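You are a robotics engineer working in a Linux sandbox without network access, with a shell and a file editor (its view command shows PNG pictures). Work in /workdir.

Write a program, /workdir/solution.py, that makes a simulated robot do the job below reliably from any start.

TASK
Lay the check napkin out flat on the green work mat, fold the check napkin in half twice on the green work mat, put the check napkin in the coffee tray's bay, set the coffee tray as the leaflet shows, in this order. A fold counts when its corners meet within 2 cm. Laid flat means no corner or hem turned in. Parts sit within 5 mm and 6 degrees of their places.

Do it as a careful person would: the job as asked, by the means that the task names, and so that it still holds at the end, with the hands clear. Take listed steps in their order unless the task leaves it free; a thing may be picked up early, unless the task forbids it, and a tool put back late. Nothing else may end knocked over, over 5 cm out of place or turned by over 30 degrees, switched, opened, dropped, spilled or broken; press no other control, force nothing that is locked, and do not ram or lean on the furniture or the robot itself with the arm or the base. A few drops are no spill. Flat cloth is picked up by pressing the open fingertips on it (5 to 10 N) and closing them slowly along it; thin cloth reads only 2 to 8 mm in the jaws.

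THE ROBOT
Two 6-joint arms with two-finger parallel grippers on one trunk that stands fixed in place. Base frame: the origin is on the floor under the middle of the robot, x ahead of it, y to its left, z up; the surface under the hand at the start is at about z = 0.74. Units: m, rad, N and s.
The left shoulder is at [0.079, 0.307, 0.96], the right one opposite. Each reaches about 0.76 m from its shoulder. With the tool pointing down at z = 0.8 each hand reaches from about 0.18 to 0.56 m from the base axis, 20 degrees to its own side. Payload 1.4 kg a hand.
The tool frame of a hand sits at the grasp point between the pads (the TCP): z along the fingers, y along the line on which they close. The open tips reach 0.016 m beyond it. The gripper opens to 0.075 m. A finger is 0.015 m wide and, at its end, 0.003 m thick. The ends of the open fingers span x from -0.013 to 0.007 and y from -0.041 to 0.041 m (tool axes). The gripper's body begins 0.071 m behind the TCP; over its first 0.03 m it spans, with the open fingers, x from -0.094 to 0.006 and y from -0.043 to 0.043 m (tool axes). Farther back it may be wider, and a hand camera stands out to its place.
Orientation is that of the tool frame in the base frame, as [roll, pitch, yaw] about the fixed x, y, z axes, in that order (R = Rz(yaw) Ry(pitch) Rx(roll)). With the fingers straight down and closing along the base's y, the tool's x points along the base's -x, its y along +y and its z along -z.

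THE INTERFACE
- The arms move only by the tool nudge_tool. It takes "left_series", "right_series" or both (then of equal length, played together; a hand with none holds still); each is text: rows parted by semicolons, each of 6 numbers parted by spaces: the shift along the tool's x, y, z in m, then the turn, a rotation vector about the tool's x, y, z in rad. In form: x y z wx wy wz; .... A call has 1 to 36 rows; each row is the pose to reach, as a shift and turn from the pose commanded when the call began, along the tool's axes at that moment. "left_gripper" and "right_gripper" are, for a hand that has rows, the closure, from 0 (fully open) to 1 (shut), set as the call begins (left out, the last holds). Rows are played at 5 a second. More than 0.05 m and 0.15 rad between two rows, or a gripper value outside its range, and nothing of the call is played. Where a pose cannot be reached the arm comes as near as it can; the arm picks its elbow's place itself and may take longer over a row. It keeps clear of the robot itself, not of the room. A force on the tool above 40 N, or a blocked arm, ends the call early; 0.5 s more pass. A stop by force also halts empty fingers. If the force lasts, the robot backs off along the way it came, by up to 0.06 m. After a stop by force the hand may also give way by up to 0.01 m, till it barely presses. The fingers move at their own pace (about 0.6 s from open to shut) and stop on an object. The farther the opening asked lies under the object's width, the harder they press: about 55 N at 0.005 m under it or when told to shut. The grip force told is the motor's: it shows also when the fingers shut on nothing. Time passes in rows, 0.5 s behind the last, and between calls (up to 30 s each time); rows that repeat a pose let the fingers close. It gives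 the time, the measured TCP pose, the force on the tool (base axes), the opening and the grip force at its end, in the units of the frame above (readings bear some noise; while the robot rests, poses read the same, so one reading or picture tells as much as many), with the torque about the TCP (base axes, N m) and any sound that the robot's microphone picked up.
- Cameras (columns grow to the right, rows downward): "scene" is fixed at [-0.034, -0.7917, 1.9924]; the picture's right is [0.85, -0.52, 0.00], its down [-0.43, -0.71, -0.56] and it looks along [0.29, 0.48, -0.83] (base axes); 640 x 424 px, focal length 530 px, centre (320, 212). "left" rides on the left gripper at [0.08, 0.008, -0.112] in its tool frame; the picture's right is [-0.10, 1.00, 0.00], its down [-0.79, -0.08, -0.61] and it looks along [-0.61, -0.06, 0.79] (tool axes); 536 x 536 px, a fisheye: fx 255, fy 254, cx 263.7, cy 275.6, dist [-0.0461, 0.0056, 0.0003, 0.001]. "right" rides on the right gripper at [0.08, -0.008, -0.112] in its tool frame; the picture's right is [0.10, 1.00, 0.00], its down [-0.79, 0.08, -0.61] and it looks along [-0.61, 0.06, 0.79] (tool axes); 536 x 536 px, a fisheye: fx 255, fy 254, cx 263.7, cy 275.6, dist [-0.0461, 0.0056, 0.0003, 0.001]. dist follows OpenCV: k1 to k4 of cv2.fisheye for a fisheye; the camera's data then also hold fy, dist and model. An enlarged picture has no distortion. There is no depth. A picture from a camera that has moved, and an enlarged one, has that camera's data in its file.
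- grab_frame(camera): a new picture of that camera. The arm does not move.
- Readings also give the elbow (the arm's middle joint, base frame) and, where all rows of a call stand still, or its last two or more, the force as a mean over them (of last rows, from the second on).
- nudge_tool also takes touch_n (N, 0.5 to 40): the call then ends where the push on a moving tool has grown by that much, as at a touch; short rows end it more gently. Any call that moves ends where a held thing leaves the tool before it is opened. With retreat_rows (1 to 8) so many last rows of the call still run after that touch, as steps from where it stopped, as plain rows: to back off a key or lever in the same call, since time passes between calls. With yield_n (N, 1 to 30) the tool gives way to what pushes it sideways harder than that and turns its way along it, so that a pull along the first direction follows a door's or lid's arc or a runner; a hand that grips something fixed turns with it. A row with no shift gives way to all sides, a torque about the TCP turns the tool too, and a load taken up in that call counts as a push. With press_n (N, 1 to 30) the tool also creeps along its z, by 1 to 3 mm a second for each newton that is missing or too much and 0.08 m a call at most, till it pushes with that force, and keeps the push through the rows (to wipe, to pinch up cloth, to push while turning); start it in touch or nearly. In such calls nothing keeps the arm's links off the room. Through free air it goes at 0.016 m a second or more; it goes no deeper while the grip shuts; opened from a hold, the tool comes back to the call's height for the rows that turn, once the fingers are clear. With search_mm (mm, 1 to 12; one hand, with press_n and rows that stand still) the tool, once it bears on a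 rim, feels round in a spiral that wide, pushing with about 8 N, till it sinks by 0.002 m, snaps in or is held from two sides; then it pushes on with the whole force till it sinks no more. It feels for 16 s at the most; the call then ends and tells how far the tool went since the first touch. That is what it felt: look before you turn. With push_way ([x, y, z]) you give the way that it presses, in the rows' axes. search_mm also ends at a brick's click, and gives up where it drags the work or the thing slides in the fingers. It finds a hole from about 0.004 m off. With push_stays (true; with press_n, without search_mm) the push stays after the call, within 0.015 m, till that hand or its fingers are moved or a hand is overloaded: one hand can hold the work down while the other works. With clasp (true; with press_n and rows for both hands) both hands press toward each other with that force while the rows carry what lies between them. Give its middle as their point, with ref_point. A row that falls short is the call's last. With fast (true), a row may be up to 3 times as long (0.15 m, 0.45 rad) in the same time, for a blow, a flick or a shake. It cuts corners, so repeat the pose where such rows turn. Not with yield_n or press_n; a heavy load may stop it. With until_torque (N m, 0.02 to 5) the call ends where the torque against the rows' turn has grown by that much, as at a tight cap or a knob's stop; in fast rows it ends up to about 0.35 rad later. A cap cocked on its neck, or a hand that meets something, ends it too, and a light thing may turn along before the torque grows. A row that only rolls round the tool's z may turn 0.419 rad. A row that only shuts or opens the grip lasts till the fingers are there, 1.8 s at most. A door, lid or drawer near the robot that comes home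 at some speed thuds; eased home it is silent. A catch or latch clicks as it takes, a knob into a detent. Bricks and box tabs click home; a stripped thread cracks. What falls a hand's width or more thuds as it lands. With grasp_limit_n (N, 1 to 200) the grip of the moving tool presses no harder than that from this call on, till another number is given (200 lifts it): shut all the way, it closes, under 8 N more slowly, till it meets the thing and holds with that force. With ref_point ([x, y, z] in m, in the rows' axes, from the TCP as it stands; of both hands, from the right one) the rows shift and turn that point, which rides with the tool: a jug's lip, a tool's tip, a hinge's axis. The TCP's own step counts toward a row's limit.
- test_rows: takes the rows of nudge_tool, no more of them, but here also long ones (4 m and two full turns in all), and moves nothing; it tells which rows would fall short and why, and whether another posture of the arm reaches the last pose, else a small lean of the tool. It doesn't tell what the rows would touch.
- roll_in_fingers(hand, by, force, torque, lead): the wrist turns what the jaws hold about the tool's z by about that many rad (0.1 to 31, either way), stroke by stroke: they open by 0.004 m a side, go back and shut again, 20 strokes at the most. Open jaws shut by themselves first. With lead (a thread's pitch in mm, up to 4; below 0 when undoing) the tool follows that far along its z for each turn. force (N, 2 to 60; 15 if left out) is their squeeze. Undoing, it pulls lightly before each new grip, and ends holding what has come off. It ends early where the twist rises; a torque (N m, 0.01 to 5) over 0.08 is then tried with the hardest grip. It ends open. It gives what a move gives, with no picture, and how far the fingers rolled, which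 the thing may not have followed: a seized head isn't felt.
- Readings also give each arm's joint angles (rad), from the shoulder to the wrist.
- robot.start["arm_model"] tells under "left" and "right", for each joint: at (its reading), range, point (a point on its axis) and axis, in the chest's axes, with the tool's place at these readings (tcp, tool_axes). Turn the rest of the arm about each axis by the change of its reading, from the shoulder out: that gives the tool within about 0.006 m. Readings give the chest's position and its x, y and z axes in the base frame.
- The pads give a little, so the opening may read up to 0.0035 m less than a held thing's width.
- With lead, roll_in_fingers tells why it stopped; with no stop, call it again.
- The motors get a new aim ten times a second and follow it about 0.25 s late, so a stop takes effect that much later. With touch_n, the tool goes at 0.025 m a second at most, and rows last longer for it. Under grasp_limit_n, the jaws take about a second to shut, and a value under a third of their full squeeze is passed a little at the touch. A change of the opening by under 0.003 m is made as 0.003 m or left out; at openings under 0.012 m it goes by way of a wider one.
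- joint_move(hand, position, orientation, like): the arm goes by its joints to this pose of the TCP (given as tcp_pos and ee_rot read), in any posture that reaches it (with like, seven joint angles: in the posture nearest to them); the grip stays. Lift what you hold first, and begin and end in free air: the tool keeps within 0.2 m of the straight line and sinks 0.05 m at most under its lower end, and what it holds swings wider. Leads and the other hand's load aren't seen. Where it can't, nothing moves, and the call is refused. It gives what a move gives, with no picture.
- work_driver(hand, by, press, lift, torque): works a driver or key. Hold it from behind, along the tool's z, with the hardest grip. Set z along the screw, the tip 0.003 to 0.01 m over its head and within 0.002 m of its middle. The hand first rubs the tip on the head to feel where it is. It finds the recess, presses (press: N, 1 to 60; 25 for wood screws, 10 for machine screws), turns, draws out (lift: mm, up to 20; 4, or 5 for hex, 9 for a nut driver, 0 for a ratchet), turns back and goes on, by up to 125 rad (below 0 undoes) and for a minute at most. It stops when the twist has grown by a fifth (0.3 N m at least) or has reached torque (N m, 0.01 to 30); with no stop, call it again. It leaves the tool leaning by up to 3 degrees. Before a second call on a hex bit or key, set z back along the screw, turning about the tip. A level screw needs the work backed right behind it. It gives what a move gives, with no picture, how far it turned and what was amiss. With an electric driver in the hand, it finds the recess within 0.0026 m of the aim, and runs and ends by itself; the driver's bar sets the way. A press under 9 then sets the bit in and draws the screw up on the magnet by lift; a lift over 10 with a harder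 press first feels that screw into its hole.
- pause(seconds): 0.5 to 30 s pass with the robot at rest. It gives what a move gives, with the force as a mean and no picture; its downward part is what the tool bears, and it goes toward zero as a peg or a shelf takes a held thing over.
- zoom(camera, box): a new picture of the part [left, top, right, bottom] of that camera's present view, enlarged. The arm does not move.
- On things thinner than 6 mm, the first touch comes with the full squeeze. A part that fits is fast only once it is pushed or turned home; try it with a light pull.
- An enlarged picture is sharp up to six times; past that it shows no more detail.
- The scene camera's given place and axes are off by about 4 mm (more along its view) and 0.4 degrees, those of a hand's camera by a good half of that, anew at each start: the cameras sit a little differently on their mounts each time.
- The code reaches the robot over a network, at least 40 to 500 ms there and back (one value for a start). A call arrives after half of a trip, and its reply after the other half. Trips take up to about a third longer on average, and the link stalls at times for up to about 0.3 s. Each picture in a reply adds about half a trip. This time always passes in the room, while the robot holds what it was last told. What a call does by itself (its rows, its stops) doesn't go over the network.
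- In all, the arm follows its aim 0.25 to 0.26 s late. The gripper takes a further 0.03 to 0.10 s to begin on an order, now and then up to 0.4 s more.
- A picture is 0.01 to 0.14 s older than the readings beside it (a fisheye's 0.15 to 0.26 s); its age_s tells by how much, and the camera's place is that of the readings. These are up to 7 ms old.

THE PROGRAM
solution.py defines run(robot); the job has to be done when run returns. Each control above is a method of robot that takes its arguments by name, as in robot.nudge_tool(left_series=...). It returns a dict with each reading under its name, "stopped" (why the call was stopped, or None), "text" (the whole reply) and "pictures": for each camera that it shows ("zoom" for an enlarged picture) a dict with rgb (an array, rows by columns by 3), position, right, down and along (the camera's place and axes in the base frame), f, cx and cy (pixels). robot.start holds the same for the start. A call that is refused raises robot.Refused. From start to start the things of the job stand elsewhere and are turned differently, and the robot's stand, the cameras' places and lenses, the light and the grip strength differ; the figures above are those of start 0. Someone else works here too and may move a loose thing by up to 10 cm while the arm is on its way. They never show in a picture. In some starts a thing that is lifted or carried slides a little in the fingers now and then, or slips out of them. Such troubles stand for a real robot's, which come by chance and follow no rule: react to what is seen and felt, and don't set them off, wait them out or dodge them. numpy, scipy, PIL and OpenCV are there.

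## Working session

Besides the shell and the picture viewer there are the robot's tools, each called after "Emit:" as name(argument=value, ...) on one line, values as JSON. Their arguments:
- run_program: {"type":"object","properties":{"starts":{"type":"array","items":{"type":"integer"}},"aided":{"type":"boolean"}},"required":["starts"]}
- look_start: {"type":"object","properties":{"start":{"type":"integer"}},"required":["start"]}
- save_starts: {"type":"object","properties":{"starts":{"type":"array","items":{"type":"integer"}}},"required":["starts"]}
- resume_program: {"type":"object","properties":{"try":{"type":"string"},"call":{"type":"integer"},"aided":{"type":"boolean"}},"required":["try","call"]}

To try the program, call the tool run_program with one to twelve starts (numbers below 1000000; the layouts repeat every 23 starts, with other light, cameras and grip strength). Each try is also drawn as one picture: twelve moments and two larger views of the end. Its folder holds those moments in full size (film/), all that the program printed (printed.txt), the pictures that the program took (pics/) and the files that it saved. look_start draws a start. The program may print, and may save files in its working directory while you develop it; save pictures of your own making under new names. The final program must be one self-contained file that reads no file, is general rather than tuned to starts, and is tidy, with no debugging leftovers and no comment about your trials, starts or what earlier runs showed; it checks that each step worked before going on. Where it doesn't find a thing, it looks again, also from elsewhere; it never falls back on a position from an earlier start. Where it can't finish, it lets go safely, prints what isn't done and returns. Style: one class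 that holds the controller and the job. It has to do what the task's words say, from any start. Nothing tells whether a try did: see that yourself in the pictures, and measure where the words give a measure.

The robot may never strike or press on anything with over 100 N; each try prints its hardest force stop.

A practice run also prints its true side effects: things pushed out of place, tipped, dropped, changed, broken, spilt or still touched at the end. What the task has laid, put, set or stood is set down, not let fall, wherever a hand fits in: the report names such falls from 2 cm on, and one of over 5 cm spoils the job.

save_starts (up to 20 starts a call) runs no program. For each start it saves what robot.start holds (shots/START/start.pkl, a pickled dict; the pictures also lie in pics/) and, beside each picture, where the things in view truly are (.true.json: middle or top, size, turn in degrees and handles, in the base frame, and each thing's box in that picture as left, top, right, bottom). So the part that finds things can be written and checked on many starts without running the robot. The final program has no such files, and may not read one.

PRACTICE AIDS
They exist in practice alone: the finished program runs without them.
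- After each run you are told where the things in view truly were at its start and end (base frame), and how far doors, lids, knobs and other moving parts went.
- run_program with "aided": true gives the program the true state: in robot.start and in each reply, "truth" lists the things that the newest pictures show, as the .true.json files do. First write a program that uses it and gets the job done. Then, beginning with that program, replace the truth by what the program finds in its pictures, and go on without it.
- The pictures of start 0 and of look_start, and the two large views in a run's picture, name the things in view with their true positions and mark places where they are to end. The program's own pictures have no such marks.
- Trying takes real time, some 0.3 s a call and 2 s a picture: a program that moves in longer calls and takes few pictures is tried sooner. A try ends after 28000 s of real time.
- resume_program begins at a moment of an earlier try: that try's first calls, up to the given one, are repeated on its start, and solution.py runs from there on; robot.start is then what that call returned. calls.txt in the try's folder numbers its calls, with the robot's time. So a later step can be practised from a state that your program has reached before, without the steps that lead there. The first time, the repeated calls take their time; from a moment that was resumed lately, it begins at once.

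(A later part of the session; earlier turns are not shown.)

View /workdir/v/a.png

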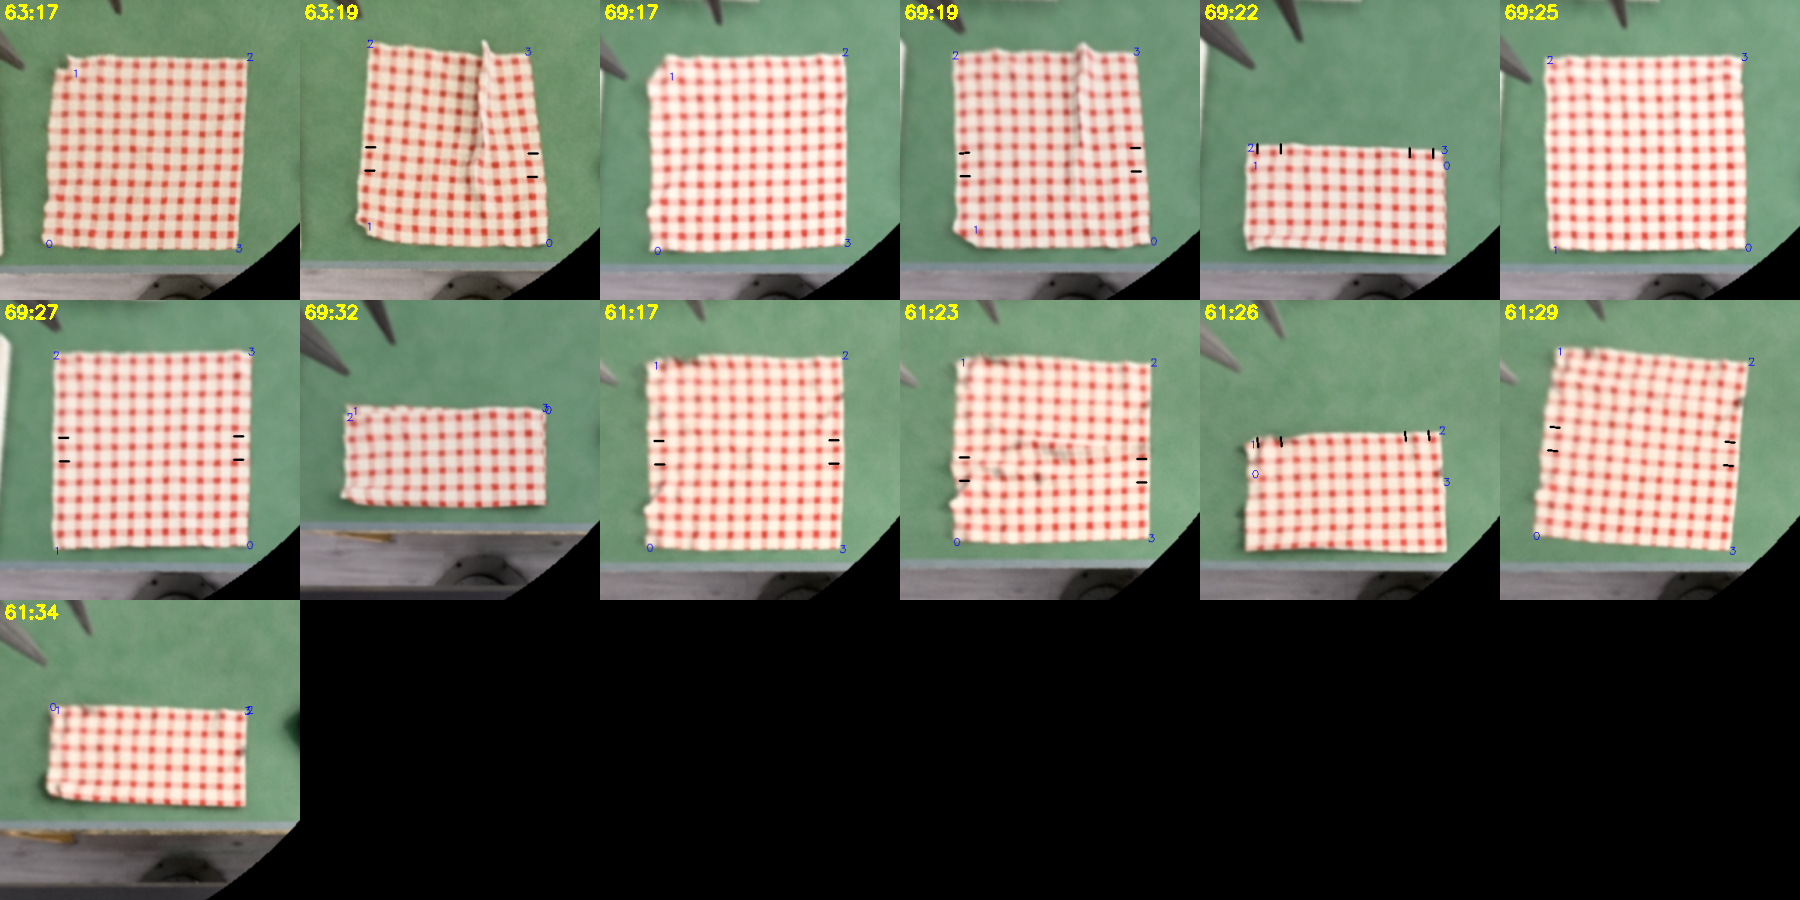

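```bash
cd /workdir; grep -n -A3 "crease = napkin" src_bak*/l_cloth.py | cut -c1-200 | grep -E "crease =|drop =" ; for d in runs/100_* runs/101_* runs/110_* runs/111_* runs/112_*; do grep -A1 "last sides" $d/log.txt | grep '^L' | sed "s|^|$d |" | cut -c1-130; done
```

```text
src_bak12/l_cloth.py:274:        crease = napkin["middle"] + (far - NAPKIN / 2 - 0.024) * way(line - 90)
src_bak12/l_cloth.py-275-        drop = np.clip(1.5 * NAPKIN + 0.024 - (far - near), 0.215, 0.25)
runs/110_start50 L folds None open 0.58 y [329, 0, 21, 346] x [27, 0, -34, -62] z [4, 1, 2, 1] D [40, 91, 314, 326, 330, 352] top 
runs/110_start50 L folds None open 0.58 y [-6, 0, 328, 315] x [97, 0, 24, 105] z [5, 1, 1, 13] D [83, 97, 321, 329, 332, 342] top 
runs/110_start53 L folds None open 0.51 y [324, 0, 7, 328] x [26, 0, 16, -12] z [1, 17, 14, 22] D [18, 44, 317, 322, 325, 328] top
runs/110_start54 L folds None open 0.59 y [-4, 0, -329, -333] x [-58, 0, 26, -63] z [2, 2, 1, 1] D [58, 89, 329, 330, 336, 339] to
runs/111_start55 L folds None open 0.57 y [2, 0, -327, -323] x [-66, 0, 4, -57] z [13, 3, 1, 1] D [61, 67, 325, 327, 328, 337] top
runs/111_start55 L folds None open 0.55 y [-331, 0, 11, -320] x [-14, 0, 29, 26] z [2, 1, 1, 1] D [31, 41, 321, 331, 331, 345] top
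runs/111_start59 L folds None open 0.57 y [-316, 0, 17, -311] x [9, 0, 69, 51] z [1, 4, 1, 1] D [42, 71, 315, 316, 328, 338] top 1
runs/112_start61 L folds None open 0.59 y [-4, 0, -323, -331] x [-51, 0, 23, -65] z [1, 1, 1, 1] D [51, 88, 324, 327, 327, 337] to
runs/112_start62 L folds None open 0.58 y [-324, 0, 7, -322] x [-14, 0, 55, 56] z [14, 1, 2, 1] D [55, 71, 325, 327, 329, 338] top
runs/112_start63 L folds None open 0.58 y [-315, 0, 20, -312] x [7, 0, 74, 65] z [1, 5, 1, 1] D [58, 77, 315, 319, 332, 342] top 1
runs/112_start69 L folds None open 0.54 y [-326, 0, 9, -322] x [0, 0, 30, 26] z [1, 2, 1, 1] D [26, 31, 323, 326, 331, 336] top 13
```

```bash
cd /workdir; cat pl.py; python3 pl.py 112 2>&1 | cut -c1-200 | head -150
```

```text
import sys,glob,re
for pat in sys.argv[1:]:
  for d in sorted(glob.glob('runs/'+pat+'*')):
    print('==',d); line=''; na=0
    for l in open(d+'/log.txt'):
        l=re.sub(r'np.int64\((.*?)\)',r'\1',l.strip()); nums=lambda s:[float(x) for x in re.findall(r'-?\d+\.?\d*',s)]
        if l.startswith('PLAN'): print(line); n=nums(l); line='%s L%d h%d>%d r%d,%d'%(l.split()[1][:3],n[0],n[1],n[4],n[3],n[6]); first=True
        elif l.startswith('APPR'): na+=1
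        elif l.startswith('N close'): n=nums(l); line+=' c%.2f(%.0f,%.0f)'%(n[0],n[1],n[2])
        elif l.startswith('GRIP'): line+=' a%d'%na; na=0
        elif l.startswith('N held') and 'true' in l:
            n=nums(l)
            if first: line+=' err(%.0f,%.0f,%.0f)'%(n[3]-n[0],n[4]-n[1],n[5]-n[2])
            else: line+=' T(%.0f,%.0f,%.0f)'%tuple(n[3:6])
            first=False
        elif l.startswith('STEP'): n=nums(l); line+=' %d:%.0f'%(n[0],n[1])
        elif l.startswith('N down'):
            n=nums(l); line+=' |a%d z%.0f'%(na,n[2])+(' T(%.0f,%.0f,%.0f)t%d'%tuple(n[3:7]) if 'true' in l else ''); na=0
        elif l.startswith('REST'): n=nums(l); line+=' R(%.0f,%.0f)'%tuple(n[:2])
        elif l.startswith('N set') and 'true' in l: n=nums(l); line+=' SET(%.0f,%.0f,%.0f)t%d'%tuple(n[3:7])
        elif l.startswith(('FAILED','END','TROUBLE')) or 'Error' in l:
            if not line.endswith(l[7:60]): line+=' '+l[:60]
    print(line)
== runs/112_start60

tum L20 h16>-12 r14,14 c0.98(1,4) a1 err(1,-2,2) 7:6 3:3 -1:-2 -5:-2 |a2 z-2 T(0,-2,0)t1 SET(0,-2,0)t0
tum L35 h26>-17 r14,14 c0.96(2,2) a3 err(0,-2,0) 7:8 3:3 -1:-1 -5:-1 |a4 z-1 T(2,-1,0)t1 SET(1,-1,0)t0
pot L20 h21>-14 r14,14 c0.70(2,3) a1 err(-1,-2,1) 7:8 3:4 -1:4 -1:5 -1:-1 -5:-1 |a3 z-1 T(1,-0,0)t1 SET(1,-0,0)t0
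lid L5 h12>-14 r14,14 FAILED the lid has moved
lid L0 h-84>-14 r14,14 c0.40(-1,2) a1 err(-1,-2,0) 0:6 0:6 0:-0 -4:-1 |a1 z-1 T(-1,-1,0)t0 SET(-0,-1,0)t0
bea L15 h25>-22 r14,14 c0.93(2,4) a2 err(-2,-2,-0) 7:8 3:6 -1:0 -5:-0 |a2 z-0 T(0,-2,0)t1 SET(0,-2,0)t0
bea L5 h9>-31 r14,14 c0.81(2,4) a1 err(-2,-0,0) 7:8 3:4 -1:-0 -5:-1 |a2 z-1 T(-1,-1,0)t1 SET(-1,-0,0)t0
pou L15 h7>-16 r14,14 c0.74(2,2) a1 err(0,-2,1) 7:8 3:4 -1:-0 -5:-2 |a4 z-2 T(1,-2,0)t1 SET(1,-1,0)t0
== runs/112_start61
 FAILED a pinch came up empty
tum L0 h-2>-13 r14,14 FAILED the tumbler has moved
tum L20 h6>-13 r14,14 c0.95(4,6) a1 err(-1,-0,1) 7:6 3:3 -1:-1 -5:-3 |a2 z-3 T(-1,-1,0)t1 SET(-1,0,0)t0
tum L15 h16>-20 r14,14 c0.84(5,8) a1 err(-2,0,1) 7:7 3:4 -1:-0 -5:-2 |a2 z-2 T(-2,-1,0)t1 SET(-2,-1,0)t0
pot L20 h22>-16 r14,14 c0.85(3,5) a1 err(-2,0,0) 7:8 3:4 -1:0 -5:-1 |a2 z-1 T(-2,0,0)t1 SET(-2,0,0)t0
lid L5 h13>-16 r14,14 c0.94(3,3) a1 err(-2,-1,-1) 0:1 -4:-0 |a2 z-0 T(-2,-2,0)t1 SET(-2,-1,0)t0
bea L0 h28>-24 r14,14 c0.78(2,6) a1 err(-2,-0,-0) 7:7 3:5 -1:5 -1:0 -5:-0 |a3 z-0 T(-1,1,0)t1 SET(0,1,0)t0
bea L10 h9>-36 r14,14 c0.80(4,5) a1 err(-1,-2,-2) 7:7 3:3 -1:1 -5:0 |a2 z0 T(-1,-1,0)t1 SET(-1,-0,0)t0
pou L0 h8>1 r14,14 c0.91(5,5) a1 err(-1,-2,-0) 7:7 3:3 -1:-1 -5:-2 |a2 z-2 T(-2,-1,0)t1 SET(-1,-1,0)t0
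== runs/112_start62
 FAILED the napkin has moved FAILED the napkin doesn't come out neat
== runs/112_start63
 FAILED the napkin doesn't come out neat
== runs/112_start64

tum L15 h11>-16 r14,14 c0.93(3,4) a1 err(1,-2,0) 7:6 3:2 -1:-1 -5:-2 |a4 z-2 T(0,0,0)t1 SET(0,0,0)t0
tum L35 h-19>-23 r14,14 c0.81(7,2) a1 err(-0,-2,3) 7:8 3:5 -1:0 -5:-4 |a4 z-4 T(-1,-2,0)t1 SET(-1,-1,0)t0
pot L20 h13>-19 r14,14 c0.63(4,4) a1 err(0,-2,-1) 7:8 3:7 3:7 3:7 |a3 z7 T(-0,-2,6)t1 T(1,6,11) R(0,4) 7:8 3:7 3:7 3:1 -1:1 -5:1 |a5 z1 T(-0,0,0)t1 SET(-0,0,0)t0
lid L5 h1>-19 r14,14 c0.90(5,2) a2 err(-2,-3,-1) 0:7 0:8 0:1 -4:1 |a1 z1 T(-1,0,0)t0 SET(-1,0,0)t0
bea L20 h16>-26 r14,14 c1.00(3,4) a2 err(2,-4,-3) 7:6 3:3 -1:3 -1:4 -1:3 |a2 z3 T(0,-1,0)t1 T(-3,-11,12) R(-2,-9) 7:8 3:5 -1:1 -5:-0 |a5 z-0 T(-1,-1,0)t1 SET(-1,-1,0)t0
bea L0 h1>-35 r14,14 c0.79(5,4) a1 err(-2,-2,0) 7:11 7:6 3:4 -1:4 -1:-0 -5:-1 |a1 z-1 T(-1,-0,0)t1 SET(-1,-0,0)t0
pou L20 h9>-20 r14,14 c0.68(8,4) a1 err(-0,-2,3) 7:8 3:5 -1:1 -5:-4 |a2 z-4 T(-1,-2,0)t1 SET(0,0,0)t0
== runs/112_start65

tum L25 h4>-15 r14,14 c0.98(-0,5) a2 err(2,-1,0) 7:8 3:4 -1:-0 -5:-1 |a3 z-1 T(3,-1,0)t1 SET(2,-1,0)t0
tum L5 h15>-23 r14,14 c0.87(0,2) a1 err(2,0,2) 7:8 3:3 -1:-0 -5:-2 |a2 z-2 T(2,0,0)t1 SET(2,0,0)t0
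pot L0 h18>-88 r14,13 c0.73(2,3) a1 err(2,2,1) 7:7 3:4 -1:-1 -5:-2 |a2 z-2 T(2,1,0)t0 SET(2,1,0)t0
lid L5 h5>-18 r14,14 c0.92(4,4) a2 err(-2,1,0) 0:6 0:6 0:0 -4:-0 |a1 z-0 T(-0,0,0)t0 SET(-0,0,0)t0
bea L5 h22>-26 r14,14 c0.82(2,4) a1 err(-1,-0,0) 7:11 7:5 3:3 -1:1 -5:0 |a3 z0 T(0,-1,0)t1 SET(0,-1,0)t0
bea L10 h4>-38 r14,14 c0.77(3,3) a1 err(-1,1,-0) 7:7 3:3 -1:0 -5:0 |a2 z0 T(0,0,0)t1 SET(0,0,0)t0
pou L5 h5>-11 r14,14 c0.92(2,3) a1 err(1,-1,0) 7:8 3:4 -1:-1 -5:-2 |a2 z-2 T(0,0,0)t0 SET(0,0,0)t0
== runs/112_start66

tum L5 h6>-25 r14,14 FAILED the tumbler has moved
tum L15 h7>-25 r14,14 c0.83(2,2) a1 err(-0,-1,3) 7:7 3:2 -1:0 -5:0 |a2 z0 T(-1,-1,3)t1 SET(-1,1,0)t0
tum L25 h-3>-36 r14,14 c0.79(3,3) a1 err(-1,-1,2) 7:7 3:3 -1:-1 -5:-3 |a3 z-3 T(1,-1,0)t1 SET(-0,-1,0)t0
pot L0 h8>-89 r14,13 c0.73(2,2) a2 err(-0,-1,1) 7:8 3:5 -1:1 -5:-1 |a3 z-1 T(-1,-1,0)t1 SET(-1,-1,0)t0
lid L5 h-9>-29 r14,14 c0.91(3,-1) a1 err(-1,-1,-2) 0:1 -4:1 -4:2 |a2 z2 T(-0,-2,0)t0 SET(-0,-2,0)t0
bea L15 h8>-34 r14,14 c0.96(-0,2) a2 err(2,-3,-4) 7:8 3:4 -1:4 -1:5 -1:4 |a2 z4 T(1,0,0)t1 T(-6,-10,12) R(-6,-9) 7:6 3:1 -1:0 -5:0 |a4 z0 T(-0,0,0)t1 SET(-0,0,0)t0
bea L5 h-16>-47 r14,14 c0.74(3,2) a1 err(-1,-2,-1) 7:8 3:4 -1:-0 -5:-0 |a2 z-0 T(-1,-1,0)t1 SET(-1,-1,0)t0
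pou L5 h-5>-10 r14,14 c0.65(2,1) a1 err(1,-2,2) 7:8 3:4 -1:0 -5:-2 |a2 z-2 T(-1,-1,0)t1 SET(-1,0,0)t0
== runs/112_start67

tum L25 h13>-13 r14,14 c0.94(3,4) a1 err(1,-2,-0) 7:8 3:4 -1:-0 -5:-1 |a2 z-1 T(1,-2,0)t1 SET(1,-1,0)t0
tum L10 h25>-20 r14,14 FAILED the tumbler has moved
tum L20 h20>-20 r14,14 c0.76(4,4) a1 err(-0,-2,2) 7:7 3:4 -1:-0 -5:-2 |a2 z-2 T(-0,-1,0)t1 SET(-0,-1,0)t0
pot L20 h29>-16 r14,14 c0.81(4,4) a1 err(-1,-2,-0) 7:7 3:3 -1:-0 -5:-0 |a3 z-0 T(-0,-1,0)t1 SET(-0,-1,0)t0
lid L5 h22>-16 r14,14 c0.89(3,2) a1 err(1,-2,-1) 0:0 -4:0 |a2 z0 T(-0,-2,0)t1 SET(-0,-2,0)t0
bea L0 h35>-24 r14,14 c0.90(4,3) a1 err(-1,-3,-0) 7:11 7:6 3:6 -1:4 -1:1 -5:0 |a1 z0 T(1,-1,0)t2 SET(1,-0,0)t0
bea L5 h18>-36 r14,14 c0.83(5,4) a1 err(-0,-3,-0) 7:8 3:6 -1:5 -1:1 -5:0 |a3 z0 T(0,-1,-1)t2 SET(1,-1,0)t0
pou L5 h15>-9 r14,14 c0.79(5,4) a1 err(1,-3,1) 7:8 3:4 -1:-0 -5:-1 |a3 z-1 T(0,-1,0)t1 SET(0,-1,0)t0
== runs/112_start68

tum L15 h15>-15 r14,14 c0.58(2,0) a1 err(-0,-2,-2) 7:7 3:3 -1:1 -5:1 -5:1 |a2 z1 T(-0,-1,0)t1 SET(-0,0,0)t0
tum L35 h25>-33 r14,14 c0.78(5,6) a1 err(-3,-1,-0) 7:8 3:4 -1:1 -5:-0 |a2 z-0 T(-0,-1,0)t1 SET(-0,-0,0)t0
pot L20 h19>-18 r14,14 c0.53(-4,2) a1 err(3,-3,-4) 7:9 3:9 3:9 3:9 |a3 z9 T(1,-2,6)t2 T(11,4,12) R(11,5) 7:8 3:7 3:6 3:7 |a6 z7 T(1,-1,6)t1 T(4,6,11) R(4,10) 7:7 3:7 3:7 3:7 |a5 z7 T(1,-2,6)t1 FAILED 
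pot L20 h19>-19 r14,14 c0.59(-4,3) a1 err(2,-2,-8) 7:13 7:13 7:8 3:8 3:8 3:8 |a3 z8 T(1,-1,-1)t2 T(4,6,11) R(5,5) 7:8 3:6 -1:6 -1:5 -1:0 -5:0 |a6 z0 T(-0,1,0)t1 SET(-0,1,0)t0
lid L5 h6>-18 r14,14 c0.95(3,-3) a1 err(-1,-1,-3) 0:2 -4:2 -4:2 |a2 z2 T(-0,-2,0)t0 SET(-0,-2,0)t0
bea L10 h22>-26 r14,14 c0.85(-0,-1) a1 err(1,-2,-4) 7:7 3:2 -1:2 -1:2 -5:2 -5:2 |a2 z2 T(1,-1,0)t1 SET(1,-1,0)t0
bea L10 h5>-38 r14,14 c0.67(2,1) a1 err(-0,-2,-3) 7:8 3:3 -1:2 -5:2 -5:2 |a2 z2 T(-0,-1,0)t0 SET(-0,-1,0)t0
pou L15 h5>-21 r14,14 c0.85(3,-0) a1 err(2,-1,-0) 7:7 3:4 -1:1 -5:1 |a2 z1 T(1,0,0)t1 SET(0,0,0)t0
== runs/112_start69

tum L0 h2>-27 r14,14 c0.82(-2,4) a1 err(-0,1,-1) 7:7 3:3 -1:-0 -5:-0 |a2 z-0 T(-1,1,0)t1 SET(-1,1,0)t0
tum L20 h-8>-39 r14,14 c0.64(-0,4) a2 err(0,-1,-0) 7:7 3:2 -1:-1 -5:-1 |a2 z-1 T(-0,-0,0)t1 SET(-0,-0,0)t0
pot L0 h4>-92 r14,13 c0.68(0,4) a2 err(-1,-1,-0) 7:6 3:2 -1:-0 -5:-0 |a2 z-0 T(-2,1,0)t1 SET(-2,1,0)t0
lid L5 h-12>-32 r14,14 c0.92(2,2) a2 err(-2,2,-1) 0:1 -4:0 |a2 z0 T(-2,0,0)t0 SET(-2,0,0)t0
bea L15 h6>-36 r14,14 c0.88(-1,4) a1 err(1,-2,-3) 7:8 3:2 -1:2 -5:2 -5:3 |a3 z3 T(-0,0,0)t1 SET(-0,0,0)t0
bea L5 h-20>-49 r14,14 c0.80(2,3) a2 err(0,-1,-1) 7:7 3:3 -1:1 -5:0 |a3 z0 T(-1,-0,0)t1 SET(-1,-0,0)t0
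pou L0 h-9>-82 r14,14 c0.77(1,3) a1 err(-1,-2,0) 7:7 3:5 -1:5 -1:0 -5:-0 |a2 z-0 T(0,0,0)t1 SET(0,0,0)t0
```

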